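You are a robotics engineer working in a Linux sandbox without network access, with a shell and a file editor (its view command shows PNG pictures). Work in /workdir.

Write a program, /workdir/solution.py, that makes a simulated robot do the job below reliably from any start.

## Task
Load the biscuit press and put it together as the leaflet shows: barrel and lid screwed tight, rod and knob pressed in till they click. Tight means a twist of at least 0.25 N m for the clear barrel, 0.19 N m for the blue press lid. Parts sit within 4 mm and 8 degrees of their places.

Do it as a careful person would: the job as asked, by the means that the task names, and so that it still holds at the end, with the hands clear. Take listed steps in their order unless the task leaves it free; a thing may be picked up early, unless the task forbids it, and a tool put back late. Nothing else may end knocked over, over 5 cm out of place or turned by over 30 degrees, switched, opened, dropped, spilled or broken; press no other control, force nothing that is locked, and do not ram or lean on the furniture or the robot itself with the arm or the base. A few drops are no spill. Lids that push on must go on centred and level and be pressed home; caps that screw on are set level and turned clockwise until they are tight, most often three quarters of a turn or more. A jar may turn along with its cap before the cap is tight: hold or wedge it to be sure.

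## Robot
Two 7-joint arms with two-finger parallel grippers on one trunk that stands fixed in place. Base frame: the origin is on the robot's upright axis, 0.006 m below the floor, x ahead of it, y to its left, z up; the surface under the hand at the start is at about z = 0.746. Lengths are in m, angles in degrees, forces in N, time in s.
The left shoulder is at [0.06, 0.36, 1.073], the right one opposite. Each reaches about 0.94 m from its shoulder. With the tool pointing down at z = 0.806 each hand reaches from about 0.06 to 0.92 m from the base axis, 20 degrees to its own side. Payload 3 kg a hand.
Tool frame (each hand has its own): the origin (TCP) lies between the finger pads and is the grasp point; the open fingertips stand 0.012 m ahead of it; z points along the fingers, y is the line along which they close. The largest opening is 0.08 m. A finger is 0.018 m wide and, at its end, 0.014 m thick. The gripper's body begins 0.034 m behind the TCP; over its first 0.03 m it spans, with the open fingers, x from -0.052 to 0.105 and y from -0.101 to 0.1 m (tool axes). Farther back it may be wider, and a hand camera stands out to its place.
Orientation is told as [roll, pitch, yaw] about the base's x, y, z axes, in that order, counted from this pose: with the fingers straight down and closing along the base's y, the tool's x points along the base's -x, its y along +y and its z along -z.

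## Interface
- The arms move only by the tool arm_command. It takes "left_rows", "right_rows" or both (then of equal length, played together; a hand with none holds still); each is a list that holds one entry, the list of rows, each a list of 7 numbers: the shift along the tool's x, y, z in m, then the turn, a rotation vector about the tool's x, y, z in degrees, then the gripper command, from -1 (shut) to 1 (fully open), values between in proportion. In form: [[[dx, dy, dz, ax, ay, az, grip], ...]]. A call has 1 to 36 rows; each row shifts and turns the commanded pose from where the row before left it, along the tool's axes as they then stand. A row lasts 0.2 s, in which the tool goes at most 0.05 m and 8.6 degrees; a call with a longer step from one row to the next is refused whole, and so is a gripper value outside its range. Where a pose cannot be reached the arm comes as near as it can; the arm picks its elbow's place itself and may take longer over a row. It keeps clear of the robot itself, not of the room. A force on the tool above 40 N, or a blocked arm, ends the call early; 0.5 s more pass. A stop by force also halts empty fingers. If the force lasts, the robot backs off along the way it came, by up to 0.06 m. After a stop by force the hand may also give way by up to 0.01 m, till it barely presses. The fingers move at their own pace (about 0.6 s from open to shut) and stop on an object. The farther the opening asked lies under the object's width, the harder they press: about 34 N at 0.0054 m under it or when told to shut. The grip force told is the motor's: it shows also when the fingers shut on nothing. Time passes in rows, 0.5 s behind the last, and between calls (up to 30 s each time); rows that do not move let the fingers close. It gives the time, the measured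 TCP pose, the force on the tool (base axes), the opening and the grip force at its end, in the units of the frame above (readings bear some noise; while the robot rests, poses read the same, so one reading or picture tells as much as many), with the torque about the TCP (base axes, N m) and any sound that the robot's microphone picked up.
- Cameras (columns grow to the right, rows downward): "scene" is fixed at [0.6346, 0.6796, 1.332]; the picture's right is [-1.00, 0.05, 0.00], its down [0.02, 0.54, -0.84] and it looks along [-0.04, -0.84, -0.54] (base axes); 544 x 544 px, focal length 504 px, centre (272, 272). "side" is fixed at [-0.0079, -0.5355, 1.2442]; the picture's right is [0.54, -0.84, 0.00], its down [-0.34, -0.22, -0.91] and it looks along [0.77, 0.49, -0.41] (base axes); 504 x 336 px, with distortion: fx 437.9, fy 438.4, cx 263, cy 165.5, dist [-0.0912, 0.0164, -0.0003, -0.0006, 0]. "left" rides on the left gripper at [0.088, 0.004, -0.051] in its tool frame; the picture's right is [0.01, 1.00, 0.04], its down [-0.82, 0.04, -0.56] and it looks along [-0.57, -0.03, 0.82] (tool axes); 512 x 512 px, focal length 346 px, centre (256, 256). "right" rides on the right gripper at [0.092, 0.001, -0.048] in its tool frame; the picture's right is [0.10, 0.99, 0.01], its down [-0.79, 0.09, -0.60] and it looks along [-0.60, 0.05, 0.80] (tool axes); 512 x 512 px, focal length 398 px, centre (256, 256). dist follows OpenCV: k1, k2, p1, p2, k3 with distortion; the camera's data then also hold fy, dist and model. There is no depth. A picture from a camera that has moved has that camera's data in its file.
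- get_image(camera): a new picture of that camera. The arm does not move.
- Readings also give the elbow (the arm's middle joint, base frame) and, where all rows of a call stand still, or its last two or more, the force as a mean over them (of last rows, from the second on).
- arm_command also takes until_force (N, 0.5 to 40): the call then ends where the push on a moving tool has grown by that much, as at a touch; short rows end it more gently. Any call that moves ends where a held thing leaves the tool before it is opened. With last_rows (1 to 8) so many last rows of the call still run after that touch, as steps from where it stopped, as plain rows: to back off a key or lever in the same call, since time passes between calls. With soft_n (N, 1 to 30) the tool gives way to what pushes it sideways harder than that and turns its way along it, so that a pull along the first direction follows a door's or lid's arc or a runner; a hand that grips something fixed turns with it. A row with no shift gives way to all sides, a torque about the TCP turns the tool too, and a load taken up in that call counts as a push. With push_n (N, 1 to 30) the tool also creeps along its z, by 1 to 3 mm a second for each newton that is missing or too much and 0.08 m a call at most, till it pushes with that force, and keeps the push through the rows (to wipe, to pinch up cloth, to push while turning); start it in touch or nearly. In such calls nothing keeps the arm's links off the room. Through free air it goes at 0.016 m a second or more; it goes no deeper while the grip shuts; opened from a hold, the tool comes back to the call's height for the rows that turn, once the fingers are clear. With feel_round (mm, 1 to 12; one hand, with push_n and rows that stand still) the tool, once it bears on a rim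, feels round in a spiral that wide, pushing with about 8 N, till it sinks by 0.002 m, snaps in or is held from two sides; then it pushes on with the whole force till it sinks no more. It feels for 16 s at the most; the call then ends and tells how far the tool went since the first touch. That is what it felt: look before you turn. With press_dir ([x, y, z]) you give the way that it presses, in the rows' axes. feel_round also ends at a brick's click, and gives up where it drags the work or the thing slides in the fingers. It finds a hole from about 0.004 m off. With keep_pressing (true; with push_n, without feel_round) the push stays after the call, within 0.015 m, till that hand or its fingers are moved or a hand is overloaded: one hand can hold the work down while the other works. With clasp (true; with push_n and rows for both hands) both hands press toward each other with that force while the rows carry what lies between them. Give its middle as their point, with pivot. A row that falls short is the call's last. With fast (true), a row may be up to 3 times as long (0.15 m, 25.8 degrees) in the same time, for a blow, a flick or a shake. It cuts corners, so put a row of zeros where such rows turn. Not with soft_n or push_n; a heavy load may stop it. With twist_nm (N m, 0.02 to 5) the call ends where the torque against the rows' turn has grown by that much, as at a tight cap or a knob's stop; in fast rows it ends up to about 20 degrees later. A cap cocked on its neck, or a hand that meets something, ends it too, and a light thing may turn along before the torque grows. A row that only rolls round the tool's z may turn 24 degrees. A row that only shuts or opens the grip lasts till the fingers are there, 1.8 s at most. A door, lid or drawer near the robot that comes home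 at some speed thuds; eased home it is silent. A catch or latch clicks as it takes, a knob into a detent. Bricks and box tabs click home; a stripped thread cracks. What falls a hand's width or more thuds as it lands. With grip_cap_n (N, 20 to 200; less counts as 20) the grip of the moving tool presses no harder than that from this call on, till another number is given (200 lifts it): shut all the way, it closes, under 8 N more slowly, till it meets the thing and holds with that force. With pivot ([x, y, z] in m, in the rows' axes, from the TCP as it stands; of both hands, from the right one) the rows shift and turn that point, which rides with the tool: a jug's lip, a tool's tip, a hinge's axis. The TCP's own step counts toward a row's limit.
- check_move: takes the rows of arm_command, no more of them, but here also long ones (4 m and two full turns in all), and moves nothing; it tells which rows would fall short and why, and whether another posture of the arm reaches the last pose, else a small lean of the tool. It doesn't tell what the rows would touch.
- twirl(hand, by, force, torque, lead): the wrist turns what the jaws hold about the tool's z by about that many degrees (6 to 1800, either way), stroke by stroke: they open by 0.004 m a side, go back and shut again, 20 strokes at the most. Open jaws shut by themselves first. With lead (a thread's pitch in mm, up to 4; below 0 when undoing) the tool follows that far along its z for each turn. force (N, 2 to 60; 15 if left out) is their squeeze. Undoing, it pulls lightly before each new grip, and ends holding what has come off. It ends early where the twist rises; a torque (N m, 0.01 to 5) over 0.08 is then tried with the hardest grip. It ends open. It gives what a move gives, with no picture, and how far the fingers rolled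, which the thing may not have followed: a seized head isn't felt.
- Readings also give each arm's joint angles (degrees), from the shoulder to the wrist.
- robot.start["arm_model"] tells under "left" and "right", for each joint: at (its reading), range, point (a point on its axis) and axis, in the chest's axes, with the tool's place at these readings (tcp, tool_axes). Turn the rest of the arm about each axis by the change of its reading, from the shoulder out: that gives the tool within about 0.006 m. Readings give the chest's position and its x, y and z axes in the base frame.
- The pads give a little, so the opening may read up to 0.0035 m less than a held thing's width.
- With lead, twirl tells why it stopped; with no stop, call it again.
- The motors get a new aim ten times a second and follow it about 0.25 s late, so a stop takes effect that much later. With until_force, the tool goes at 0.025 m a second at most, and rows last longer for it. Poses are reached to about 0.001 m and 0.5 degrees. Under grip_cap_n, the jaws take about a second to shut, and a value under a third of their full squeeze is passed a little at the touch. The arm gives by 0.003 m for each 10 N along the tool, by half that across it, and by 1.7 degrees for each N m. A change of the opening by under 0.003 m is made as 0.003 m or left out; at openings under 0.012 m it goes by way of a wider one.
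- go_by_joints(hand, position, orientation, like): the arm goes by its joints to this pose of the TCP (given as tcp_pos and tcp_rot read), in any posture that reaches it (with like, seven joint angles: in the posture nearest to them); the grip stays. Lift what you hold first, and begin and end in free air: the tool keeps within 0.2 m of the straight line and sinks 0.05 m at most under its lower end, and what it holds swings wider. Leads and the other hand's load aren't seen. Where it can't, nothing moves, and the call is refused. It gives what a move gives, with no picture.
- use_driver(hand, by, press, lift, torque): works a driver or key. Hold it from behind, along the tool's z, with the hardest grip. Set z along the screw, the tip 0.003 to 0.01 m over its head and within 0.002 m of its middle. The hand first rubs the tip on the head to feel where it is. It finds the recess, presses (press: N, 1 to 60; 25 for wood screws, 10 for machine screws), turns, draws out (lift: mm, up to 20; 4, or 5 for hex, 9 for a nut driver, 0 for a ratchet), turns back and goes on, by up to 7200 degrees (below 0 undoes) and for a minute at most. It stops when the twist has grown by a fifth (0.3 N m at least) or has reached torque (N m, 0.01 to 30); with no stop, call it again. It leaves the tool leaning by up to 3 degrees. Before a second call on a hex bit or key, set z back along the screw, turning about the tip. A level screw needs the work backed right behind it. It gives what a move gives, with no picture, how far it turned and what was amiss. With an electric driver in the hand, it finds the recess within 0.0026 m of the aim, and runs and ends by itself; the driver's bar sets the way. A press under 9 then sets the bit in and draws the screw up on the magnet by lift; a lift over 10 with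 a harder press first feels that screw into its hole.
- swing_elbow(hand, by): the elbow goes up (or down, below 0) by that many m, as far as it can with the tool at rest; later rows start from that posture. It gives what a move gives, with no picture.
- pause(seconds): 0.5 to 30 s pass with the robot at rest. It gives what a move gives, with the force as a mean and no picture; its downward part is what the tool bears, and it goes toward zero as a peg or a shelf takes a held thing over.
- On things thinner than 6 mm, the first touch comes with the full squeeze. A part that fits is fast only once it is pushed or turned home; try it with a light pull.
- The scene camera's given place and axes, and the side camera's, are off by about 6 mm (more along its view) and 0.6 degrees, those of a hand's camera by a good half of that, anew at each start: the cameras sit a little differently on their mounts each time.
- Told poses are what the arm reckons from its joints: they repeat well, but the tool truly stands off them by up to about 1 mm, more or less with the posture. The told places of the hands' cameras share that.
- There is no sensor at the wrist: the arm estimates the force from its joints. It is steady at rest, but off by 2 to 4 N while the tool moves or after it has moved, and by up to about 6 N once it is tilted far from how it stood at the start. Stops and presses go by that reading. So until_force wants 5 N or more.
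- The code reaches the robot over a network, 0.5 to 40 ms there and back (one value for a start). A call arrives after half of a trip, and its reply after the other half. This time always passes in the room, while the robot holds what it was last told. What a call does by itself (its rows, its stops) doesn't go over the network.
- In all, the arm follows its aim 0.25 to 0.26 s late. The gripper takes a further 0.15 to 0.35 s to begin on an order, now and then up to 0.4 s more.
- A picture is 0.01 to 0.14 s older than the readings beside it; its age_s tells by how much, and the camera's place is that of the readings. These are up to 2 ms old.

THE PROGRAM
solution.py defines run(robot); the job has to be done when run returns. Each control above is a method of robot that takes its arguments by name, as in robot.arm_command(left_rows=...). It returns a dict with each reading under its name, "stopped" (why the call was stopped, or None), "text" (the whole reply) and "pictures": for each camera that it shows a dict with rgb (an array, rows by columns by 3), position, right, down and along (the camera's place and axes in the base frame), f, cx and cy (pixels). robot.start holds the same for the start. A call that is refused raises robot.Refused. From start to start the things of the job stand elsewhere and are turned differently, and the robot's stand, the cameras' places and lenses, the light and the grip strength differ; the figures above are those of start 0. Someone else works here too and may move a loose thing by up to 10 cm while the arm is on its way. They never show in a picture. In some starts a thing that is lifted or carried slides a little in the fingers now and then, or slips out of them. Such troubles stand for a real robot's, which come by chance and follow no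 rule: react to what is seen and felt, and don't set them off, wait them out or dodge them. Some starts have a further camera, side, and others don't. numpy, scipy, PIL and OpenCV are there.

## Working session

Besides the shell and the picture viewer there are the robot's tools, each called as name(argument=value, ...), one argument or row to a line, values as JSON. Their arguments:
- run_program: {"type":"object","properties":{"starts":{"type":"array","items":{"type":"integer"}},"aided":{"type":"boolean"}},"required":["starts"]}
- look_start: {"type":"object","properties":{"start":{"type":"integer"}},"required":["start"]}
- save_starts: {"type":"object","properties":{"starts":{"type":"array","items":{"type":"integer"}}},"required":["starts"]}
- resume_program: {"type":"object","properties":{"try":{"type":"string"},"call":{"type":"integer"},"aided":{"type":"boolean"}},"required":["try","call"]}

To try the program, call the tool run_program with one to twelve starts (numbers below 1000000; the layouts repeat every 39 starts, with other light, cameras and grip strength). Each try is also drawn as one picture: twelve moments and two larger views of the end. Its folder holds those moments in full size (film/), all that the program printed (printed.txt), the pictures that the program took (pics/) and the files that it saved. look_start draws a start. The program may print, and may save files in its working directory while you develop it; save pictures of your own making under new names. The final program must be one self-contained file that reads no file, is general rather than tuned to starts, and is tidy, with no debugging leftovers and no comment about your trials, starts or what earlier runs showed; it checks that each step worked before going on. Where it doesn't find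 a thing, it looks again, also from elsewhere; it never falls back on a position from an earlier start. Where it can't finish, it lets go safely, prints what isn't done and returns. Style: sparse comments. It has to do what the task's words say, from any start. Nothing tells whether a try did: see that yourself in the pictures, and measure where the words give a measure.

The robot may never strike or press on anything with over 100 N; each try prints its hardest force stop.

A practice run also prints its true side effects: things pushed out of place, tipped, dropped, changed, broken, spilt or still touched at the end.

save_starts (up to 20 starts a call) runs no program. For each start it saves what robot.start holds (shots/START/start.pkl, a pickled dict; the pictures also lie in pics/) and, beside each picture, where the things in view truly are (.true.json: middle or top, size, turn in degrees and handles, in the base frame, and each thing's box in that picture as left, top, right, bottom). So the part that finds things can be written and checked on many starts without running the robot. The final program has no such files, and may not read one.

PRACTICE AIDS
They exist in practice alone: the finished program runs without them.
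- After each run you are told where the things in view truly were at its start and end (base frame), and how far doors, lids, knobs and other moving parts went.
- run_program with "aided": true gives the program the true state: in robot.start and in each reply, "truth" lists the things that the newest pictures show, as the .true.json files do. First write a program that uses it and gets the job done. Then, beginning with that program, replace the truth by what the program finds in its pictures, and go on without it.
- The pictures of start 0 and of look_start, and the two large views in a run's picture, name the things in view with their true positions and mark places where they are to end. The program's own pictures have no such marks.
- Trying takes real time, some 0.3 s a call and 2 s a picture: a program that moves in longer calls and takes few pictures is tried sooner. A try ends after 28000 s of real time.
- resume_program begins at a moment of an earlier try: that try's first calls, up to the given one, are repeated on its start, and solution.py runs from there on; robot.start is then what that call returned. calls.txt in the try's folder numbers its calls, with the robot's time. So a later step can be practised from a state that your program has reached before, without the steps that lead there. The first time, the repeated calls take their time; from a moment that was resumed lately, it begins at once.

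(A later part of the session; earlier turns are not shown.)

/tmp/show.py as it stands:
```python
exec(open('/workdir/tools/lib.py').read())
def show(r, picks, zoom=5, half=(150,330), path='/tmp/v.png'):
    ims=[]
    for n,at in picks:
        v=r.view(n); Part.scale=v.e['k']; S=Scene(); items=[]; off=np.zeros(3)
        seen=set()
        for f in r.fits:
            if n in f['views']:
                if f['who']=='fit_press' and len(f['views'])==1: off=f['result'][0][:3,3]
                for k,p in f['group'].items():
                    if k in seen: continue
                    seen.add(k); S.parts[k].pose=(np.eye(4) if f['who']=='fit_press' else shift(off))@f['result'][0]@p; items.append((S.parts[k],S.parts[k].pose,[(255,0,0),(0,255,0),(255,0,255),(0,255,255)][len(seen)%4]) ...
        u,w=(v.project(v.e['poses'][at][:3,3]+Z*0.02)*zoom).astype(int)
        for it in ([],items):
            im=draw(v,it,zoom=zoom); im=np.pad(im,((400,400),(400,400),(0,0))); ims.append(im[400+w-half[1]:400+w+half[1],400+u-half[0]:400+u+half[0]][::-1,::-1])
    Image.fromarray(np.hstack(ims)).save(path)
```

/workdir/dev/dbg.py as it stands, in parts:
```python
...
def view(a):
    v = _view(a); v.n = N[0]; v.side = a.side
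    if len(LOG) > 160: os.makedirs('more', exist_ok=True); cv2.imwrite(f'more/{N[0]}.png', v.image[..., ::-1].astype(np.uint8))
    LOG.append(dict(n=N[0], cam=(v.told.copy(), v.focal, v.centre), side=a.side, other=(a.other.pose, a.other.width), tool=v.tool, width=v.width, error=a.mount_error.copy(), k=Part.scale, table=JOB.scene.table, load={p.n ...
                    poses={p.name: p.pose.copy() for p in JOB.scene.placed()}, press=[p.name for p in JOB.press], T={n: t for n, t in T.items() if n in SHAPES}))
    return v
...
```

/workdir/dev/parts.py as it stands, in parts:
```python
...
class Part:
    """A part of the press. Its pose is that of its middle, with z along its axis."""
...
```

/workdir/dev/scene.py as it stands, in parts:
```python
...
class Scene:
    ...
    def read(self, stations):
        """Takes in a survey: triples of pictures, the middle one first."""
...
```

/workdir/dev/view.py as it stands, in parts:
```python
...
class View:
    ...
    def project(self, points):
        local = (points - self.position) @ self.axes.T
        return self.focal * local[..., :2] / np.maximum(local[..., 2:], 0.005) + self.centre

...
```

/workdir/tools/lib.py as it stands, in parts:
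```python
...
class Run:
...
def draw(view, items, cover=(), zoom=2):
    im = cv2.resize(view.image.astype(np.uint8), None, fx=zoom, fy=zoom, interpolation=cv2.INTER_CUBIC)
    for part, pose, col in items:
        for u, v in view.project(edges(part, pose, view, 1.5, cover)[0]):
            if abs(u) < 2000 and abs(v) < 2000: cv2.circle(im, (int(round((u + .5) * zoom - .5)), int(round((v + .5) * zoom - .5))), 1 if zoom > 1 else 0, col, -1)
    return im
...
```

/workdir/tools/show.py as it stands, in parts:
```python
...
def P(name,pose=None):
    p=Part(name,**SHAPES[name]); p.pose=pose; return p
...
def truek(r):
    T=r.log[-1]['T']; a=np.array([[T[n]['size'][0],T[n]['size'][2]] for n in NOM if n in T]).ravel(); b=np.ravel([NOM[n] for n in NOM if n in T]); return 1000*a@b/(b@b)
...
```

run_program(
  starts=[180,181,182,183,184,185,186,187,188,189],
  aided=true,
)

```text
start 180: the program ran to its end; ended at 2088 s after 1531 calls; force stops 0; side effects: none; picture: runs/063_start180/film.png
truly, at the start (base frame, m): press foot middle [0.762, -0.024, 0.747], turned 112.0 degrees; star disc middle [0.606, 0.274, 0.769], turned -45.0 degrees; chilled dough log middle [0.66, -0.113, 0.777], turned -125.0 degrees; white piston middle [0.68, -0.243, 0.749], turned -172.0 degrees; red dosing collar middle [0.497, 0.153, 0.744], turned 60.0 degrees; black cross handle middle [0.573, 0.069, 0.743], turned 78.0 degrees; clear barrel middle [0.746, 0.086, 0.76], turned 61.0 degrees; piston rod middle [0.637, 0.2, 0.787], turned -89.0 degrees; blue press lid middle [0.76, 0.19, 0.748], turned 10.0 degrees; blue end knob middle [0.451, -0.076, 0.744], turned 117.0 degrees; red lollipop middle [0.731, 0.371, 0.773], turned -92.0 degrees; parts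 holder middle [0.62, 0.239, 0.751], turned -67.0 degrees; biscuit fence middle [0.675, 0.392, 0.758], turned -92.0 degrees; biscuit chimney middle [0.572, 0.435, 0.753], turned -67.0 degrees; biscuit tree middle [0.734, 0.44, 0.774], turned -92.0 degrees; biscuit rack middle [0.705, 0.439, 0.743], turned -92.0 degrees
truly, at the end (base frame, m): press foot middle [0.483, -0.001, 0.747], turned 101.0 degrees; star disc middle [0.483, -0.001, 0.749], turned -101.0 degrees; chilled dough log middle [0.484, -0.002, 0.793], turned -48.0 degrees; white piston middle [0.483, -0.002, 0.85], turned -92.0 degrees; red dosing collar middle [0.483, -0.002, 0.883], turned -45.0 degrees; black cross handle middle [0.483, -0.002, 0.927], turned -175.0 degrees; clear barrel middle [0.483, -0.001, 0.803], turned 111.0 degrees; piston rod middle [0.483, -0.002, 0.897], turned -151.0 degrees; blue press lid middle [0.483, -0.001, 0.86], turned 108.0 degrees; blue end knob middle [0.483, -0.002, 0.945], turned 87.0 degrees; biscuit chimney middle [0.572, 0.435, 0.753], turned -67.0 degrees; biscuit fence middle [0.674, 0.392, 0.758], turned -92.0 degrees; biscuit fence middle [0.678, 0.488, 0.758], turned -92.0 degrees; red lollipop middle [0.731, 0.371, 0.773], turned -92.0 degrees; parts holder middle [0.62, 0.239, 0.751], turned -67.0 degrees
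Could not screw in the barrel: the lid slipped out of the fingers
Could not screw in the barrel: the lid is not where it was seen
Could not screw in the barrel: the lid is not where it was seen
Could not click in the rod: the rod slipped out of the fingers

start 181: the program ran to its end; ended at 1388 s after 900 calls; force stops 0; side effects: none; picture: runs/063_start181/film.png
truly, at the start (base frame, m): press foot middle [0.583, 0.235, 0.754], turned -145.0 degrees; star disc middle [0.546, 0.405, 0.773], turned 99.0 degrees; chilled dough log middle [0.74, 0.384, 0.78], turned -9.0 degrees; white piston middle [0.487, 0.217, 0.756], turned -160.0 degrees; red dosing collar middle [0.711, 0.326, 0.751], turned 127.0 degrees; black cross handle middle [0.725, 0.049, 0.75], turned -153.0 degrees; clear barrel middle [0.778, 0.234, 0.765], turned -137.0 degrees; piston rod middle [0.558, 0.339, 0.789], turned -156.0 degrees; blue press lid middle [0.774, 0.135, 0.755], turned -159.0 degrees; blue end knob middle [0.633, 0.119, 0.751], turned 68.0 degrees; red lollipop middle [0.583, 0.531, 0.78], turned -113.0 degrees; parts holder middle [0.55, 0.375, 0.757], turned -79.0 degrees; biscuit fence middle [0.539, 0.57, 0.766], turned -113.0 degrees; biscuit tree middle [0.609, 0.593, 0.781], turned -113.0 degrees; biscuit rack middle [0.582, 0.602, 0.751], turned -113.0 degrees; biscuit fence middle [0.574, 0.656, 0.766], turned -113.0 degrees
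truly, at the end (base frame, m): press foot middle [0.482, -0.001, 0.754], turned -172.0 degrees; star disc middle [0.481, -0.002, 0.755], turned -62.0 degrees; chilled dough log middle [0.482, 0.0, 0.794], turned -85.0 degrees; white piston middle [0.482, -0.001, 0.844], turned -148.0 degrees; red dosing collar middle [0.482, -0.001, 0.873], turned 53.0 degrees; black cross handle middle [0.482, -0.001, 0.911], turned 179.0 degrees; clear barrel middle [0.482, -0.001, 0.803], turned -21.0 degrees; piston rod middle [0.482, -0.001, 0.885], turned 129.0 degrees; blue press lid middle [0.482, -0.001, 0.852], turned 38.0 degrees; blue end knob middle [0.482, -0.001, 0.927], turned -8.0 degrees; red lollipop middle [0.583, 0.531, 0.78], turned -113.0 degrees; parts holder middle [0.55, 0.375, 0.757], turned -79.0 degrees; biscuit fence middle [0.539, 0.57, 0.766], turned -113.0 degrees; biscuit tree middle [0.609, 0.593, 0.781], turned -113.0 degrees; biscuit rack middle [0.582, 0.602, 0.751], turned -113.0 degrees; biscuit chimney middle [0.466, 0.688, 0.76], turned -25.0 degrees

start 182: the program ran to its end; ended at 1476 s after 937 calls; force stops 0; side effects: none; picture: runs/063_start182/film.png
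truly, at the start (base frame, m): press foot middle [0.681, 0.048, 0.746], turned 25.0 degrees; star disc middle [0.571, 0.071, 0.764], turned -129.0 degrees; chilled dough log middle [0.557, 0.29, 0.771], turned -86.0 degrees; white piston middle [0.535, -0.177, 0.747], turned -54.0 degrees; red dosing collar middle [0.772, -0.028, 0.743], turned -59.0 degrees; black cross handle middle [0.721, -0.096, 0.742], turned 162.0 degrees; clear barrel middle [0.813, 0.095, 0.757], turned 22.0 degrees; piston rod middle [0.541, 0.01, 0.781], turned -3.0 degrees; blue press lid middle [0.654, -0.304, 0.746], turned -55.0 degrees; blue end knob middle [0.691, 0.204, 0.743], turned 36.0 degrees; parts holder middle [0.559, 0.043, 0.749], turned -118.0 degrees; biscuit chimney middle [0.654, 0.398, 0.753], turned -49.0 degrees; biscuit fence middle [0.771, 0.281, 0.759], turned -88.0 degrees; biscuit fence middle [0.768, 0.38, 0.759], turned -88.0 degrees; red lollipop middle [0.831, 0.262, 0.774], turned -88.0 degrees; biscuit rack middle [0.799, 0.331, 0.743], turned -88.0 degrees
truly, at the end (base frame, m): press foot middle [0.414, -0.03, 0.746], turned -57.0 degrees; star disc middle [0.414, -0.03, 0.747], turned 42.0 degrees; chilled dough log middle [0.413, -0.03, 0.785], turned -163.0 degrees; white piston middle [0.414, -0.03, 0.836], turned 20.0 degrees; red dosing collar middle [0.414, -0.03, 0.865], turned 18.0 degrees; black cross handle middle [0.414, -0.03, 0.903], turned 179.0 degrees; clear barrel middle [0.414, -0.03, 0.795], turned 60.0 degrees; piston rod middle [0.414, -0.03, 0.877], turned -67.0 degrees; blue press lid middle [0.414, -0.03, 0.844], turned 125.0 degrees; blue end knob middle [0.414, -0.03, 0.92], turned -38.0 degrees; biscuit chimney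 middle [0.654, 0.398, 0.753], turned -49.0 degrees

start 183: the program ran to its end; ended at 1812 s after 1248 calls; force stops 0; side effects: none; picture: runs/063_start183/film.png
truly, at the start (base frame, m): press foot middle [0.716, 0.06, 0.757], turned -88.0 degrees; star disc middle [0.645, 0.216, 0.776], turned -79.0 degrees; chilled dough log middle [0.788, 0.169, 0.783], turned -76.0 degrees; white piston middle [0.786, -0.158, 0.758], turned 78.0 degrees; red dosing collar middle [0.817, 0.121, 0.753], turned 99.0 degrees; black cross handle middle [0.817, -0.004, 0.752], turned 69.0 degrees; clear barrel middle [0.716, -0.057, 0.768], turned 110.0 degrees; piston rod middle [0.638, 0.148, 0.793], turned -142.0 degrees; blue press lid middle [0.718, -0.283, 0.757], turned -153.0 degrees; blue end knob middle [0.772, -0.056, 0.754], turned -25.0 degrees; parts holder middle [0.645, 0.186, 0.759], turned -100.0 degrees; red lollipop middle [0.858, 0.294, 0.784], turned -101.0 degrees; biscuit fence middle [0.804, 0.324, 0.769], turned -101.0 degrees; biscuit chimney middle [0.743, 0.418, 0.764], turned -144.0 degrees; biscuit tree middle [0.871, 0.364, 0.785], turned -101.0 degrees; biscuit rack middle [0.842, 0.367, 0.753], turned -101.0 degrees
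truly, at the end (base frame, m): press foot middle [0.481, -0.002, 0.757], turned -112.0 degrees; star disc middle [0.481, -0.001, 0.757], turned 125.0 degrees; chilled dough log middle [0.482, 0.0, 0.797], turned -74.0 degrees; white piston middle [0.481, -0.002, 0.849], turned 151.0 degrees; red dosing collar middle [0.481, -0.002, 0.879], turned 42.0 degrees; black cross handle middle [0.481, -0.002, 0.918], turned 177.0 degrees; clear barrel middle [0.481, -0.002, 0.807], turned 80.0 degrees; piston rod middle [0.481, -0.002, 0.892], turned 139.0 degrees; blue press lid middle [0.481, -0.002, 0.858], turned -91.0 degrees; blue end knob middle [0.481, -0.002, 0.936], turned -86.0 degrees
Could not load the dough: the dough is not in its place

start 184: the program ran to its end; ended at 1589 s after 1310 calls; force stops 0; side effects: none; picture: runs/063_start184/film.png
truly, at the start (base frame, m): press foot middle [0.586, 0.015, 0.744], turned 34.0 degrees; star disc middle [0.711, 0.2, 0.763], turned -99.0 degrees; chilled dough log middle [0.777, 0.008, 0.77], turned -80.0 degrees; white piston middle [0.72, -0.253, 0.746], turned -54.0 degrees; red dosing collar middle [0.799, 0.169, 0.741], turned 40.0 degrees; black cross handle middle [0.606, -0.251, 0.74], turned 9.0 degrees; clear barrel middle [0.716, 0.013, 0.755], turned -100.0 degrees; piston rod middle [0.702, 0.132, 0.779], turned 165.0 degrees; blue press lid middle [0.793, -0.078, 0.745], turned 150.0 degrees; blue end knob middle [0.693, -0.097, 0.741], turned 80.0 degrees; red lollipop middle [0.654, 0.286, 0.77], turned -138.0 degrees; biscuit fence middle [0.631, 0.34, 0.756], turned -138.0 degrees; biscuit chimney middle [0.567, 0.419, 0.752], turned -94.0 degrees; biscuit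 tree middle [0.704, 0.331, 0.771], turned -138.0 degrees; biscuit rack middle [0.684, 0.35, 0.741], turned -138.0 degrees; parts holder middle [0.704, 0.169, 0.747], turned -93.0 degrees
truly, at the end (base frame, m): press foot middle [0.477, -0.003, 0.744], turned 12.0 degrees; star disc middle [0.477, -0.002, 0.745], turned -137.0 degrees; chilled dough log middle [0.478, -0.003, 0.784], turned -155.0 degrees; white piston middle [0.477, -0.004, 0.834], turned 15.0 degrees; red dosing collar middle [0.799, 0.169, 0.741], turned 40.0 degrees; black cross handle middle [0.606, -0.251, 0.74], turned 9.0 degrees; clear barrel middle [0.477, -0.003, 0.793], turned -31.0 degrees; piston rod middle [0.484, 0.021, 0.877], turned 148.0 degrees; blue press lid middle [0.792, -0.076, 0.745], turned 173.0 degrees; blue end knob middle [0.693, -0.097, 0.741], turned 80.0 degrees; biscuit chimney middle [0.567, 0.419, 0.752], turned -94.0 degrees; biscuit fence middle [0.631, 0.34, 0.756], turned -138.0 degrees; red lollipop middle [0.654, 0.286, 0.77], turned -138.0 degrees; biscuit fence middle [0.699, 0.402, 0.756], turned -138.0 degrees; biscuit tree middle [0.704, 0.331, 0.771], turned -138.0 degrees; biscuit rack middle [0.684, 0.35, 0.741], turned -138.0 degrees
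Could not click in the rod: the rod is not in its place
Could not click in the rod: the rod is not in its place
Could not click in the rod: the rod cannot be taken
Could not click in the rod: the rod cannot be taken
Could not click in the rod: the rod cannot be taken
Could not click in the rod: the rod is not to be seen
Not done: click in the rod, screw on the lid, slip on the collar, slip on the handle, click on the knob

start 185: the program ran to its end; ended at 1502 s after 959 calls; force stops 0; side effects: none; picture: runs/063_start185/film.png
truly, at the start (base frame, m): press foot middle [0.667, 0.01, 0.743], turned -1.0 degrees; star disc middle [0.648, 0.287, 0.764], turned -75.0 degrees; chilled dough log middle [0.404, 0.119, 0.772], turned -115.0 degrees; white piston middle [0.573, 0.125, 0.745], turned -177.0 degrees; red dosing collar middle [0.666, 0.068, 0.74], turned 169.0 degrees; black cross handle middle [0.752, 0.059, 0.739], turned -66.0 degrees; clear barrel middle [0.774, 0.311, 0.755], turned -69.0 degrees; piston rod middle [0.678, 0.223, 0.783], turned -11.0 degrees; blue press lid middle [0.815, -0.057, 0.744], turned -67.0 degrees; blue end knob middle [0.735, -0.133, 0.74], turned -35.0 degrees; biscuit chimney middle [0.542, 0.461, 0.748], turned -41.0 degrees; biscuit fence middle [0.617, 0.447, 0.754], turned -83.0 degrees; parts holder middle [0.659, 0.261, 0.747], turned -63.0 degrees; red lollipop middle [0.676, 0.436, 0.768], turned -83.0 degrees; biscuit fence middle [0.606, 0.541, 0.754], turned -83.0 degrees; biscuit tree middle [0.668, 0.503, 0.769], turned -83.0 degrees
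truly, at the end (base frame, m): press foot middle [0.489, -0.009, 0.743], turned -1.0 degrees; star disc middle [0.489, -0.009, 0.744], turned -46.0 degrees; chilled dough log middle [0.49, -0.008, 0.788], turned 167.0 degrees; white piston middle [0.489, -0.009, 0.845], turned 106.0 degrees; red dosing collar middle [0.489, -0.009, 0.877], turned 93.0 degrees; black cross handle middle [0.489, -0.008, 0.92], turned 0.0 degrees; clear barrel middle [0.489, -0.009, 0.799], turned 17.0 degrees; piston rod middle [0.489, -0.009, 0.891], turned -87.0 degrees; blue press lid middle [0.489, -0.009, 0.854], turned 175.0 degrees; blue end knob middle [0.489, -0.009, 0.939], turned 40.0 degrees; biscuit chimney middle [0.542, 0.461, 0.748], turned -41.0 degrees; biscuit fence middle [0.617, 0.447, 0.754], turned -83.0 degrees; red lollipop middle [0.676, 0.436, 0.768], turned -83.0 degrees; biscuit fence middle [0.606, 0.541, 0.754], turned -83.0 degrees; biscuit tree middle [0.668, 0.503, 0.769], turned -83.0 degrees; biscuit rack middle [0.64, 0.498, 0.739], turned -83.0 degrees

start 186: the program ran to its end; ended at 1509 s after 917 calls; force stops 0; side effects: none; picture: runs/063_start186/film.png
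truly, at the start (base frame, m): press foot middle [0.715, -0.257, 0.747], turned -127.0 degrees; star disc middle [0.703, 0.106, 0.765], turned 83.0 degrees; chilled dough log middle [0.788, 0.074, 0.772], turned 91.0 degrees; white piston middle [0.553, -0.28, 0.748], turned -158.0 degrees; red dosing collar middle [0.554, -0.133, 0.743], turned -77.0 degrees; black cross handle middle [0.84, -0.169, 0.743], turned 68.0 degrees; clear barrel middle [0.798, -0.007, 0.757], turned 167.0 degrees; piston rod middle [0.684, 0.045, 0.782], turned -162.0 degrees; blue press lid middle [0.791, -0.415, 0.747], turned 64.0 degrees; blue end knob middle [0.773, -0.211, 0.744], turned 99.0 degrees; parts holder middle [0.696, 0.08, 0.75], turned -109.0 degrees; red lollipop middle [0.8, 0.196, 0.772], turned -92.0 degrees; biscuit fence middle [0.745, 0.217, 0.758], turned -92.0 degrees; biscuit chimney middle [0.667, 0.315, 0.754], turned -83.0 degrees; biscuit tree middle [0.802, 0.263, 0.773], turned -92.0 degrees; biscuit fence middle [0.748, 0.309, 0.758], turned -92.0 degrees
truly, at the end (base frame, m): press foot middle [0.484, -0.006, 0.747], turned -156.0 degrees; star disc middle [0.484, -0.006, 0.748], turned -52.0 degrees; chilled dough log middle [0.486, -0.006, 0.786], turned 42.0 degrees; white piston middle [0.485, -0.006, 0.837], turned -94.0 degrees; red dosing collar middle [0.485, -0.006, 0.865], turned 11.0 degrees; black cross handle middle [0.485, -0.006, 0.904], turned 172.0 degrees; clear barrel middle [0.484, -0.006, 0.796], turned 3.0 degrees; piston rod middle [0.485, -0.006, 0.878], turned 111.0 degrees; blue press lid middle [0.484, -0.006, 0.845], turned 0.0 degrees; blue end knob middle [0.485, -0.006, 0.92], turned 174.0 degrees; biscuit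 chimney middle [0.667, 0.315, 0.754], turned -83.0 degrees

start 187: the program ran to its end; ended at 1437 s after 939 calls; force stops 0; side effects: none; picture: runs/063_start187/film.png
truly, at the start (base frame, m): press foot middle [0.618, 0.143, 0.755], turned 154.0 degrees; star disc middle [0.449, 0.232, 0.775], turned 120.0 degrees; chilled dough log middle [0.765, 0.404, 0.782], turned -173.0 degrees; white piston middle [0.603, 0.275, 0.756], turned -145.0 degrees; red dosing collar middle [0.661, 0.035, 0.751], turned 48.0 degrees; black cross handle middle [0.675, -0.082, 0.75], turned -157.0 degrees; clear barrel middle [0.688, 0.177, 0.766], turned -61.0 degrees; piston rod middle [0.471, 0.164, 0.793], turned -114.0 degrees; blue press lid middle [0.485, -0.116, 0.755], turned 89.0 degrees; blue end knob middle [0.76, 0.239, 0.752], turned 146.0 degrees; parts holder middle [0.46, 0.204, 0.758], turned -76.0 degrees; red lollipop middle [0.669, 0.418, 0.782], turned -108.0 degrees; biscuit fence middle [0.618, 0.455, 0.767], turned -108.0 degrees; biscuit tree middle [0.691, 0.486, 0.783], turned -108.0 degrees; biscuit rack middle [0.662, 0.494, 0.751], turned -108.0 degrees; biscuit chimney middle [0.565, 0.583, 0.76], turned -40.0 degrees
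truly, at the end (base frame, m): press foot middle [0.477, -0.003, 0.755], turned 120.0 degrees; star disc middle [0.476, -0.003, 0.756], turned 60.0 degrees; chilled dough log middle [0.475, -0.003, 0.798], turned 89.0 degrees; white piston middle [0.476, -0.003, 0.852], turned 130.0 degrees; red dosing collar middle [0.476, -0.002, 0.884], turned 60.0 degrees; black cross handle middle [0.476, -0.002, 0.925], turned 180.0 degrees; clear barrel middle [0.477, -0.003, 0.808], turned 90.0 degrees; piston rod middle [0.476, -0.003, 0.897], turned 162.0 degrees; blue press lid middle [0.477, -0.003, 0.861], turned -33.0 degrees; blue end knob middle [0.476, -0.003, 0.943], turned 70.0 degrees; biscuit fence middle [0.618, 0.455, 0.767], turned -108.0 degrees; red lollipop middle [0.669, 0.418, 0.782], turned -108.0 degrees; biscuit chimney middle [0.565, 0.583, 0.76], turned -40.0 degrees; parts holder middle [0.46, 0.204, 0.758], turned -76.0 degrees; biscuit fence middle [0.649, 0.55, 0.767], turned -108.0 degrees; biscuit tree middle [0.691, 0.486, 0.783], turned -108.0 degrees

start 188: the program ran to its end; ended at 2468 s after 2025 calls; force stops 0; side effects: none; picture: runs/063_start188/film.png
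truly, at the start (base frame, m): press foot middle [0.712, -0.052, 0.746], turned -100.0 degrees; star disc middle [0.666, 0.187, 0.768], turned 51.0 degrees; chilled dough log middle [0.753, 0.187, 0.776], turned -54.0 degrees; white piston middle [0.752, -0.217, 0.748], turned 149.0 degrees; red dosing collar middle [0.676, -0.29, 0.743], turned -124.0 degrees; black cross handle middle [0.458, -0.292, 0.741], turned -135.0 degrees; clear barrel middle [0.864, 0.12, 0.759], turned -123.0 degrees; piston rod middle [0.623, 0.116, 0.787], turned -135.0 degrees; blue press lid middle [0.587, -0.12, 0.747], turned -158.0 degrees; blue end knob middle [0.794, -0.014, 0.743], turned -72.0 degrees; parts holder middle [0.646, 0.153, 0.75], turned -122.0 degrees; biscuit chimney middle [0.632, 0.379, 0.753], turned -58.0 degrees; biscuit fence middle [0.795, 0.344, 0.757], turned -67.0 degrees
truly, at the end (base frame, m): press foot middle [0.481, -0.001, 0.746], turned -124.0 degrees; star disc middle [0.481, -0.001, 0.747], turned 87.0 degrees; chilled dough log middle [0.481, 0.064, 0.776], turned -127.0 degrees; white piston middle [0.48, 0.0, 0.764], turned -155.0 degrees; red dosing collar middle [0.676, -0.29, 0.743], turned -124.0 degrees; black cross handle middle [0.458, -0.292, 0.741], turned -135.0 degrees; clear barrel middle [0.481, -0.001, 0.803], turned -141.0 degrees; piston rod middle [0.478, -0.009, 0.827], turned 147.0 degrees; blue press lid middle [0.597, -0.073, 0.747], turned 13.0 degrees; blue end knob middle [0.794, -0.014, 0.743], turned -72.0 degrees; biscuit chimney middle [0.632, 0.379, 0.753], turned -58.0 degrees
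Could not screw in the barrel: the barrel slipped out of the fingers
Could not screw in the barrel: the barrel slipped out of the fingers
Could not screw in the barrel: the lid slipped out of the fingers
Could not put in the piston: the piston slipped out of the fingers
Could not put in the piston: the piston slipped out of the fingers
Could not click in the rod: the rod is not in its place
Could not click in the rod: the rod cannot be taken
Could not click in the rod: the rod is not where it was seen
Could not click in the rod: the rod cannot be taken
Could not click in the rod: the rod is not where it was seen
Could not click in the rod: the rod is not where it was seen
Not done: click in the rod, screw on the lid, slip on the collar, slip on the handle, click on the knob

start 189: the program ran to its end; ended at 2010 s after 1484 calls; force stops 0; side effects: none; picture: runs/063_start189/film.png
truly, at the start (base frame, m): press foot middle [0.503, -0.223, 0.746], turned -132.0 degrees; star disc middle [0.762, 0.067, 0.767], turned 118.0 degrees; chilled dough log middle [0.622, 0.049, 0.775], turned 145.0 degrees; white piston middle [0.598, -0.374, 0.747], turned -99.0 degrees; red dosing collar middle [0.489, -0.051, 0.742], turned 102.0 degrees; black cross handle middle [0.778, -0.252, 0.741], turned 87.0 degrees; clear barrel middle [0.68, -0.22, 0.758], turned 31.0 degrees; piston rod middle [0.756, -0.014, 0.786], turned -61.0 degrees; blue press lid middle [0.742, -0.129, 0.746], turned -161.0 degrees; blue end knob middle [0.551, -0.087, 0.742], turned -73.0 degrees; red lollipop middle [0.814, 0.179, 0.771], turned -107.0 degrees; biscuit fence middle [0.764, 0.215, 0.757], turned -107.0 degrees; parts holder middle [0.759, 0.029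, 0.749], turned -93.0 degrees; biscuit chimney middle [0.678, 0.318, 0.751], turned -52.0 degrees; biscuit tree middle [0.835, 0.246, 0.772], turned -107.0 degrees; biscuit rack middle [0.806, 0.253, 0.741], turned -107.0 degrees
truly, at the end (base frame, m): press foot middle [0.453, 0.029, 0.746], turned 179.0 degrees; star disc middle [0.454, 0.029, 0.747], turned -46.0 degrees; chilled dough log middle [0.452, 0.029, 0.791], turned 113.0 degrees; white piston middle [0.453, 0.029, 0.849], turned -29.0 degrees; red dosing collar middle [0.453, 0.029, 0.882], turned 59.0 degrees; black cross handle middle [0.452, 0.029, 0.926], turned 0.0 degrees; clear barrel middle [0.453, 0.029, 0.802], turned -3.0 degrees; piston rod middle [0.453, 0.029, 0.896], turned 13.0 degrees; blue press lid middle [0.453, 0.029, 0.859], turned -117.0 degrees; blue end knob middle [0.453, 0.029, 0.945], turned 1.0 degrees; biscuit chimney middle [0.678, 0.318, 0.751], turned -52.0 degrees
Could not screw in the barrel: the barrel is not where it was seen
Could not load the dough: the dough is not in its place
Could not load the dough: the dough slipped out of the fingers
Could not slip on the handle: the handle is not where it was seen
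```

```bash
cd /workdir && cat tools/ov.sh; awk '/STEP .* put in the piston/{p=1} p' runs/063_start184/trace.txt | grep -v "travel\|squeeze" | cut -c1-175 | head -70
```

```text
#!/bin/bash
# ov.sh RUN [FROM [TO]]: overview of a trace
sed -n "/${2:-STEP}/,/${3:-^SEAT}/p" /workdir/runs/$1/trace.txt | grep -vE '^  \.|^   side|fit sight|fit fit_press|enters_hub|^ <|^ > (surv|pick)' | sed 's/\[[0-9, ]*\] moved/mv/; s/ rot 0.0//; s/ grow [-0-9.]*%//' | awk '/fit refined/{h=$0; next} {if(h!="" && $1!="SIGHT") print h; h=""; print}' | cut -c1-${W:-160}
STEP 495 put in the piston
  . 497 JOINTS l 750 [-37 -17 26 130 1 91 -14] [-5 -15 -4 130 -5 92 -7] 
 > pick 497 piston  
  . 501 locate/circle_round r 6 756 [717.7 -249.5 807.7] [-0 0 -0] F [-3 1 -0] Tz -0.12 0.09 w 79.6 0.0  
  fit locate piston [500, 503] moved [-6.9 -4.8 -2.3] rot 0.0 err [-9.1 -0.9 -2.7] tilt 0 grow 0.8% score 0.37 0.18
  fit locate piston [500, 503] moved [1.6 -4.7 -0.4] rot 0.0 err [-0.7 -0.8 -0.8] tilt 0 grow 3.1% score 0.73 0.77
  . 505 reach/trim r 5 760 [719.3 -253.3 760.3] [-0 -0 0] F [-2 2 1] Tz 0.0 0.1 w 34.4 0.1  
  . 506 grip/jaws r 1 761 [719.3 -253.7 760.2] [0 -0 -0] F [-2 0 2] Tz -0.01 0.11 w 18.4 37.1  
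  . 507 pick/nudge r 3 762 [719.0 -254.0 789.6] [0 -0 -0] F [-2 1 1] Tz 0.0 0.03 w 18.4 36.9  
  fit fit_press foot [512, 515, 518] moved [-0.4 -1.9 0.0] rot 0.0 err [-0.2 0.4 0.1] tilt 0  score 0.46 0.30
   side 512 [-0.0 0.8 -3.0] 0.36
   side 515 [0.0 -0.3 0.1] 0.53
   side 518 [0.0 -0.9 -1.1] 0.51
  fit refined barrel [512, 515, 518] moved [0.6 0.7 0.3] rot 0.0 err [-0.1 1.2 0.9] tilt 0  score 0.54 0.49
  fit sight piston [512, 515, 518] moved [-2.0 0.2 -1.3] rot 1.7 err [-3.2 0.9 -2.0] tilt 0  score 0.54 0.50
  SIGHT piston shift [3.6 0.0 1.4] turn [-0.1 1.8 0.0] relerr [2.1 0.4 0.4] blind [-1.6 0.3 -1.0] tilt 0
  . 525 insert/trim r 3 790 [476.9 -5.8 873.5] [0 -2 75] F [-1 1 2] Tz 0.01 0.07 w 18.4 37.0  
  . 526 insert/trim r 1 790 [476.7 -5.7 869.3] [-0 -2 75] F [-2 0 1] Tz 0.01 0.07 w 18.4 37.0  
 > sink 526 right  
  . 527 sink/trim r 1 791 [476.9 -5.6 867.8] [0 -2 75] F [-0 1 1] Tz 0.01 0.07 w 18.4 37.1  
  . 528 lower/trim r 8 793 [476.6 -5.9 852.4] [0 -2 75] F [-1 3 0] Tz 0.04 0.13 w 18.4 37.0  
  . 529 release/jaws r 1 794 [476.6 -5.9 852.4] [0 -2 75] F [-1 2 1] Tz 0.03 0.13 w 32.4 0.1  
  . 530 release/nudge r 1 795 [476.5 -6.1 863.1] [0 -2 75] F [-2 1 0] Tz 0.05 0.14 w 32.4 0.1  
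  . 531 insert/nudge r 3 796 [476.4 -6.2 894.1] [0 -2 75] F [-2 1 -0] Tz 0.01 0.13 w 32.4 0.0  
  fit fit_press piston [535, 538, 541] moved [-0.4 0.4 0.0] rot 0.0 err [-0.5 0.6 -2.2] tilt 0  score 0.54 0.48
   side 535 [0.0 0.2 0.1] 0.49
   side 538 [-0.0 0.2 0.1] 0.46
   side 541 [0.0 -0.3 0.4] 0.56
  fit refined piston [535, 538, 541] moved [0.0 0.0 0.7] rot 0.0 err [-0.5 0.6 -0.7] tilt 0  score 0.53 0.49
STEP 541 click in the rod
  . 543 JOINTS l 815 [-33 -16 22 130 0 91 -13] [-6 -15 -3 130 -5 91 -8] 
 > pick 543 rod  
  . 547 locate/circle_round l 6 821 [698.6 133.3 871.7] [0 -0 0] F [1 -0 0] Tz -0.01 -0.05 w 80.0 0.1  
  fit locate rod [546, 549] moved [4.2 -0.5 -0.0] rot 0.0 err [-0.4 0.6 -0.3] tilt 0 grow 0.2% score 0.39 0.36
  . 551 reach/trim l 7 825 [702.0 131.9 810.3] [-0 0 -0] F [2 0 -0] Tz 0.18 0.01 w 22.8 0.0  
  . 552 grip/jaws l 1 826 [701.9 132.0 810.1] [-0 0 0] F [2 0 -0] Tz 0.14 0.01 w 7.2 36.9  
  . 553 pick/nudge l 3 828 [701.7 132.1 840.1] [-0 0 0] F [2 -2 -2] Tz -0.04 0.02 w 7.2 36.6  
  fit fit_press piston [558, 561, 564] moved [-2.8 -1.8 0.0] rot 0.0 err [-3.3 -1.2 -0.7] tilt 0  score 0.53 0.45
   side 558 [-0.0 -2.1 1.0] 0.48
   side 561 [0.0 -2.4 1.9] 0.49
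   side 564 [-0.0 -1.5 -0.2] 0.52
  fit refined piston [558, 561, 564] moved [0.1 -0.1 0.9] rot 0.0 err [-3.2 -1.3 0.9] tilt 0  score 0.48 0.38
  fit sight rod [558, 561, 564] moved [-1.2 -0.2 -0.7] rot 0.7 err [-1.2 -2.9 -1.8] tilt 0  score 0.62 0.59
  SIGHT rod shift [1.1 -0.5 0.6] turn [-0.0 0.7 0.0] relerr [-0.0 3.6 0.1] blind [-1.1 4.1 -0.5] tilt 0
  . 570 insert/trim l 3 855 [475.0 -2.4 927.8] [0 -0 -75] F [2 1 1] Tz 0.15 -0.06 w 7.2 37.0  
  . 571 insert/trim l 1 856 [475.0 -2.1 923.7] [-0 -1 -75] F [2 -0 2] Tz 0.2 -0.05 w 7.2 36.7  
 > sink 571 left  
  . 572 sink/trim l 1 856 [475.0 -2.0 922.8] [0 -0 -75] F [2 0 0] Tz 0.21 -0.06 w 7.2 37.3  
  . 573 lower/trim l 4 858 [475.0 -1.8 920.1] [0 -0 -75] F [3 1 -0] Tz 0.2 -0.04 w 7.2 37.3 !! {'stopped': 'stopped in row 4 (left hand): '} 
  . 574 lower/nudge l 3 859 [474.7 -2.0 917.7] [0 -0 -75] F [2 1 4] Tz 0.25 -0.04 w 7.2 36.9  
  . 575 lower/trim l 2 860 [475.2 -2.0 915.6] [-0 -0 -74] F [1 1 2] Tz 0.26 -0.03 w 7.2 37.4  
   side 577 [-0.0 -1.5 -1.7] 0.36
  fit enters_hub piston [577] moved [0.4 -0.2 -3.9] rot 0.0 err [-2.8 -1.4 3.0] tilt 0  score 0.43 0.48
  . 578 sink/nudge l 1 861 [475.0 -1.7 923.0] [-0 -0 -74] F [1 1 -1] Tz 0.1 -0.04 w 7.2 36.9  
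  . 579 sink/trim l 1 862 [475.5 -2.6 921.9] [0 -1 -75] F [1 1 -1] Tz 0.01 -0.03 w 7.2 37.3  
  . 580 lower/trim l 4 863 [475.0 -2.8 919.6] [0 -0 -75] F [3 0 1] Tz 0.17 -0.02 w 7.2 36.8 !! {'stopped': 'stopped in row 4 (left hand): '} 
  . 581 lower/nudge l 3 864 [475.2 -3.0 917.4] [0 -0 -75] F [2 0 3] Tz 0.15 -0.02 w 7.2 37.5  
  . 582 lower/trim l 2 865 [474.9 -3.0 915.0] [0 -0 -75] F [2 0 0] Tz 0.09 -0.03 w 7.2 36.2  
   side 584 [-0.0 -1.8 -1.5] 0.34
  fit enters_hub piston [584] moved [0.4 -0.2 -4.3] rot 0.0 err [-2.9 -1.5 2.5] tilt 0  score 0.42 0.46
  . 585 sink/nudge l 1 867 [474.8 -2.7 922.5] [0 -0 -75] F [2 0 -1] Tz 0.13 -0.02 w 7.2 36.9  
  . 586 sink/trim l 1 868 [474.9 -2.3 921.5] [-0 -1 -75] F [3 0 0] Tz 0.1 -0.04 w 7.2 37.0  
  . 587 lower/trim l 4 869 [474.4 -2.1 919.5] [-0 -0 -75] F [2 0 3] Tz 0.1 -0.07 w 7.2 36.8 !! {'stopped': 'stopped in row 4 (left hand): '} 
  . 588 lower/nudge l 3 870 [474.2 -2.3 917.4] [-0 -0 -75] F [2 2 2] Tz 0.05 -0.06 w 7.2 36.8  
  . 589 lower/trim l 2 871 [474.1 -1.7 918.0] [-0 -0 -75] F [1 1 3] Tz 0.06 -0.04 w 7.2 36.7 !! {'stopped': 'stopped in row 2 (left hand): '} 
  . 590 lower/nudge l 3 872 [474.7 -2.1 915.0] [-0 -0 -75] F [2 0 4] Tz 0.12 -0.05 w 7.2 37.3  
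  . 591 lower/trim l 1 873 [473.8 -1.7 915.4] [0 -1 -75] F [3 -1 3] Tz 0.07 -0.08 w 7.2 36.9  
   side 593 [-0.0 -1.6 -1.5] 0.36
  fit enters_hub piston [593] moved [0.7 -0.2 -4.7] rot 0.0 err [-2.5 -0.5 2.2] tilt 0  score 0.45 0.49
  . 594 sink/nudge l 1 874 [473.4 -1.7 922.7] [0 -1 -75] F [2 -0 -1] Tz 0.06 -0.06 w 7.2 37.0  
```

```bash
cd /workdir; grep "calibrate\|^END\|^SEAT" runs/063_start184/trace.txt | grep -v "^  \." | cut -c1-200; awk '/STEP .* click in the rod/{p=1} p' runs/063_start184/trace.txt | grep -v "travel\|squeeze\|lower/\|sink/nudge" | cut -c1-150 | sed -n 28,90p
```

```text
  fit calibrate foot [143, 146, 149] moved [-0.1 -0.2 0.0] rot 0.0 err [0.4 1.2 0.2] tilt 0 grow -0.1% mount [-3.0 -1.3 3.5] [-0.12 -0.10 0.04] score 0.73 0.71
  fit calibrate foot [162, 165, 168] moved [-0.2 -0.7 0.0] rot 0.0 err [0.2 0.4 0.2] tilt 0 grow -2.7% mount [0.2 -2.1 7.7] [0.76 -1.49 0.05] score 0.57 0.47
END t 1559 k 0.9090 table 0.7327 cpu 436
SEAT foot [0 0 -0] disc [0 1 0] barrel [0 0 1] dough [1 0 2] piston [0 -1 2]1
  . 595 sink/trim l 1 875 [476.2 -1.9 921.7] [-0 -0 -75] F [1 0 2] Tz 0.11 -0.09 w 7.2 36.8  
   side 600 [-0.0 -1.7 -0.2] 0.34
  fit enters_hub piston [600] moved [0.9 -0.4 -5.6] rot 0.0 err [-3.4 -0.7 1.3] tilt 0  score 0.41 0.45
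  . 602 sink/trim l 1 881 [474.7 -1.3 921.9] [-0 -1 -75] F [2 -0 -0] Tz 0.1 -0.08 w 7.2 37.3  
   side 607 [-0.0 -1.7 -1.5] 0.35
  fit enters_hub piston [607] moved [0.8 -0.4 -4.3] rot 0.0 err [-3.4 -0.7 2.6] tilt 0  score 0.42 0.46
  . 609 sink/trim l 1 886 [474.4 -3.6 921.7] [-0 -1 -75] F [2 1 -0] Tz 0.12 -0.11 w 7.2 37.0  
   side 614 [-0.0 -1.6 -0.2] 0.36
  fit enters_hub piston [614] moved [0.9 -0.5 -5.5] rot 0.0 err [-3.4 -0.8 1.4] tilt 0  score 0.42 0.46
  . 616 sink/trim l 1 892 [475.4 -3.2 921.9] [0 -0 -75] F [0 1 0] Tz 0.13 -0.1 w 7.2 37.1  
   side 623 [-0.0 -1.7 -0.2] 0.37
  fit enters_hub piston [623] moved [0.8 -0.4 -6.6] rot 0.0 err [-3.5 -0.7 1.3] tilt 0  score 0.42 0.46
  . 625 sink/trim l 1 899 [474.2 -1.3 920.7] [0 -1 -75] F [2 -0 -0] Tz 0.14 -0.08 w 7.2 37.1  
   side 632 [0.0 -1.7 -2.0] 0.39
  fit enters_hub piston [632] moved [1.0 -0.4 -2.7] rot 0.0 err [-3.2 -0.6 2.1] tilt 0  score 0.42 0.46
  . 634 sink/trim l 1 906 [475.6 -1.1 922.7] [0 -1 -75] F [0 1 -0] Tz 0.09 -0.08 w 7.2 36.8  
   side 641 [0.0 -1.7 -1.8] 0.35
  fit enters_hub piston [641] moved [1.0 -0.3 -3.7] rot 0.0 err [-3.2 -0.6 2.2] tilt 0  score 0.44 0.48
  . 643 insert/trim l 3 915 [475.6 -1.1 950.9] [-0 -0 -75] F [2 2 -1] Tz 0.12 -0.06 w 7.2 37.0  
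  fit fit_press piston [647, 650, 653] moved [0.2 -0.1 0.0] rot 0.0 err [-4.0 -0.4 0.9] tilt 0  score 0.55 0.46
   side 647 [0.0 -1.8 0.6] 0.53
   side 650 [-0.0 -2.1 0.5] 0.47
   side 653 [0.0 -1.8 -0.1] 0.56
  fit refined piston [647, 650, 653] moved [0.4 -0.3 0.1] rot 0.0 err [-3.6 -0.7 1.0] tilt 0  score 0.51 0.48
  fit sight rod [647, 650, 653] moved [-0.4 -0.4 -0.2] rot 0.9 err [-0.1 -2.6 -2.0] tilt 0  score 0.59 0.53
  SIGHT rod shift [-0.1 -0.5 0.4] turn [0.0 0.9 -0.0] relerr [0.5 3.4 0.5] blind [0.6 3.9 0.0] tilt 0
  . 659 insert/trim l 3 942 [475.8 -1.9 927.8] [0 -1 -75] F [2 -1 0] Tz 0.03 -0.09 w 7.2 37.2  
  . 660 insert/trim l 1 942 [476.2 -2.1 924.1] [-0 -2 -75] F [3 0 -0] Tz 0.03 -0.09 w 7.2 36.7  
 > sink 660 left  
  . 661 sink/trim l 1 943 [476.1 -2.2 922.2] [-0 -2 -75] F [4 1 -0] Tz 0.06 -0.08 w 7.2 37.0  
   side 666 [-0.0 -1.4 0.0] 0.35
  fit enters_hub piston [666] moved [0.6 -0.4 -6.1] rot 0.0 err [-3.0 -1.1 0.9] tilt 0  score 0.45 0.50
  . 668 sink/trim l 1 948 [475.8 -2.6 921.4] [-0 -1 -75] F [2 1 -1] Tz 0.09 -0.09 w 7.2 36.8  
   side 673 [0.0 -1.3 -3.5] 0.41
  fit enters_hub piston [673] moved [0.3 -0.2 -1.0] rot 0.0 err [-3.3 -0.9 4.9] tilt 0  score 0.41 0.45
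  . 681 release/jaws l 1 962 [476.7 -3.2 907.1] [-0 -2 -75] F [1 1 2] Tz 0.21 -0.08 w 21.2 0.1  
  . 682 release/nudge l 1 963 [476.7 -1.8 914.1] [-0 -2 -75] F [2 -1 2] Tz 0.06 -0.07 w 21.2 0.2  
  . 683 insert/nudge l 4 964 [476.3 -1.7 967.9] [-0 -2 -75] F [2 2 1] Tz 0.13 -0.07 w 21.2 0.0 !! {'heard': 'thud, thud'} 
  fit fit_press rod [688, 691, 694] moved [1.8 1.6 0.0] rot 0.0 err [-110.8 -103.1 138.1] tilt 90  score 0.36 0.00
   side 688 [0.0 -0.0 -1.1] 0.35
   side 691 [0.0 0.1 -1.2] 0.36
   side 694 [-0.0 -0.1 -0.7] 0.36
  fit refined rod [688, 691, 694] moved [0.2 -0.0 0.2] rot -0.3 err [-111.6 -106.7 141.4] tilt 90  score 0.02 0.00
FAILED 694 click in the rod Trouble('the rod is not in its place') ['fit_rod', 'add', 'check']
 > survey 695
   presence foot 0.57/1 rod 0.01/209 lid 0.64/3 collar 0.57/4 handle 0.53/5 knob 0.53/8
   spot rod [585 100 738] z0.0 0 score 0.27 rival 0.17 err [-3 -1 -0] tilt 90
   press err [2.2 0.5 0.1] score 0.42
STEP 803 click in the rod
 > pick 803 rod  
  . 807 locate/circle_round l 6 1094 [589.3 100.9 792.7] [-0 0 41] F [0 -0 -0] Tz 0.18 0.01 w 79.6 0.0  
  fit locate rod [806, 809] moved [-0.7 0.8 0.3] rot 1.6 err [-0.6 0.6 0.3] tilt 90 grow 0.1% score 0.53 0.51
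  . 811 reach/trim l 5 1098 [585.0 99.0 746.2] [-0 0 43] F [2 1 0] Tz 0.18 -0.02 w 23.6 0.0  
  . 812 grip/jaws l 1 1099 [585.0 99.0 746.2] [-0 0 43] F [2 1 0] Tz 0.18 -0.01 w 9.6 36.2  
  . 813 pick/nudge l 3 1100 [584.6 99.0 775.7] [0 0 43] F [0 -1 -1] Tz 0.14 0.01 w 9.6 37.1  
  fit fit_press piston [817, 820, 823] moved [-3.3 -1.4 0.0] rot 0.0 err [-1.6 -0.5 1.0] tilt 0  score 0.57 0.49
   side 817 [0.0 -0.0 -0.8] 0.53
   side 820 [-0.0 -0.0 -0.7] 0.53
   side 823 [-0.0 0.0 -0.9] 0.60
  fit refined piston [817, 820, 823] moved [0.1 0.0 0.4] rot 0.0 err [-1.6 -0.5 1.4] tilt 0  score 0.59 0.59
  fit sight rod [817, 820, 823] moved [1.5 -0.5 0.3] rot -0.2 err [0.8 1.1 0.3] tilt 0  score 0.11 0.06
  SIGHT rod shift [0.0 0.0 0.0] turn [-0.0 0.0 -0.0] relerr [1.4 -1.5 -1.3] blind [1.4 -1.5 -1.3] tilt 0
  . 829 insert/trim l 3 1123 [476.7 4.9 901.5] [146 90 -124] F [1 4 -1] Tz 0.11 -0.22 w 9.6 36.6  
```

```bash
cd /workdir && cat > /tmp/c.py <<'E'
exec(open('/workdir/tools/show.py').read())
r=Run('063_start184'); f=[f for f in r.fits if f['who']=='calibrate'][1]
vs=[r.view(n) for n in f['views']]; Part.scale=vs[0].e['k']; print(Part.scale,truek(r),vs[0].e['table'],vs[0].e['T']['foot']['centre'])
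p=P('foot',f['group']['foot']); ims=[]
for v in vs:
    im0=draw(v,[(p,p.pose,(255,0,0))],zoom=2); u,w=(v.project(p.centre)*2).astype(int)
    ims.append(np.pad(im0,((300,300),(300,300),(0,0)))[300+w-200:300+w+200,300+u-200:300+u+200])
Image.fromarray(np.vstack([np.hstack(ims[:3]),np.hstack(ims[3:])])).save('/tmp/o.png')
E
python3 /tmp/c.py; grep "fit calibrate" runs/0[5-6]*/trace.txt | sed 's/runs.\(.*\).trace.txt.*grow /\1 /' | awk '{print}' | sort -k11 -n | head -12
```

```text
0.921245316180124 0.9264189105814059 0.7327 [0.48, -0.001, 0.744]
059_start169 0.5% mount [1.6 -0.7 -6.2] [0.21 0.93 0.02] score 0.22 0.00
062_start177 4.0% mount [2.0 -1.9 -1.5] [0.17 1.51 0.05] score 0.49 0.39
062_start177 1.0% mount [5.1 4.2 5.5] [-0.04 -0.62 -0.09] score 0.50 0.42
063_start184 -2.7% mount [0.2 -2.1 7.7] [0.76 -1.49 0.05] score 0.57 0.47
059_start166 -0.3% mount [1.5 -0.9 1.5] [-0.19 0.20 -0.01] score 0.71 0.67
063_start181 -0.1% mount [3.8 0.2 -3.2] [-0.28 0.68 0.00] score 0.71 0.70
059_start166 0.3% mount [2.1 0.3 -4.2] [0.33 -0.06 0.02] score 0.72 0.68
062_start178 -0.2% mount [1.4 -3.8 -3.5] [-0.12 0.54 0.11] score 0.72 0.67
063_start183 0.6% mount [3.6 -1.5 -7.2] [0.10 0.46 0.04] score 0.72 0.65
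062_start172 -0.2% mount [-1.7 0.9 7.1] [0.08 0.23 0.00] score 0.73 0.68
062_start174 0.2% mount [-0.7 1.0 -2.7] [-0.54 0.52 -0.03] score 0.73 0.70
063_start184 -0.1% mount [-3.0 -1.3 3.5] [-0.12 -0.10 0.04] score 0.73 0.71
```

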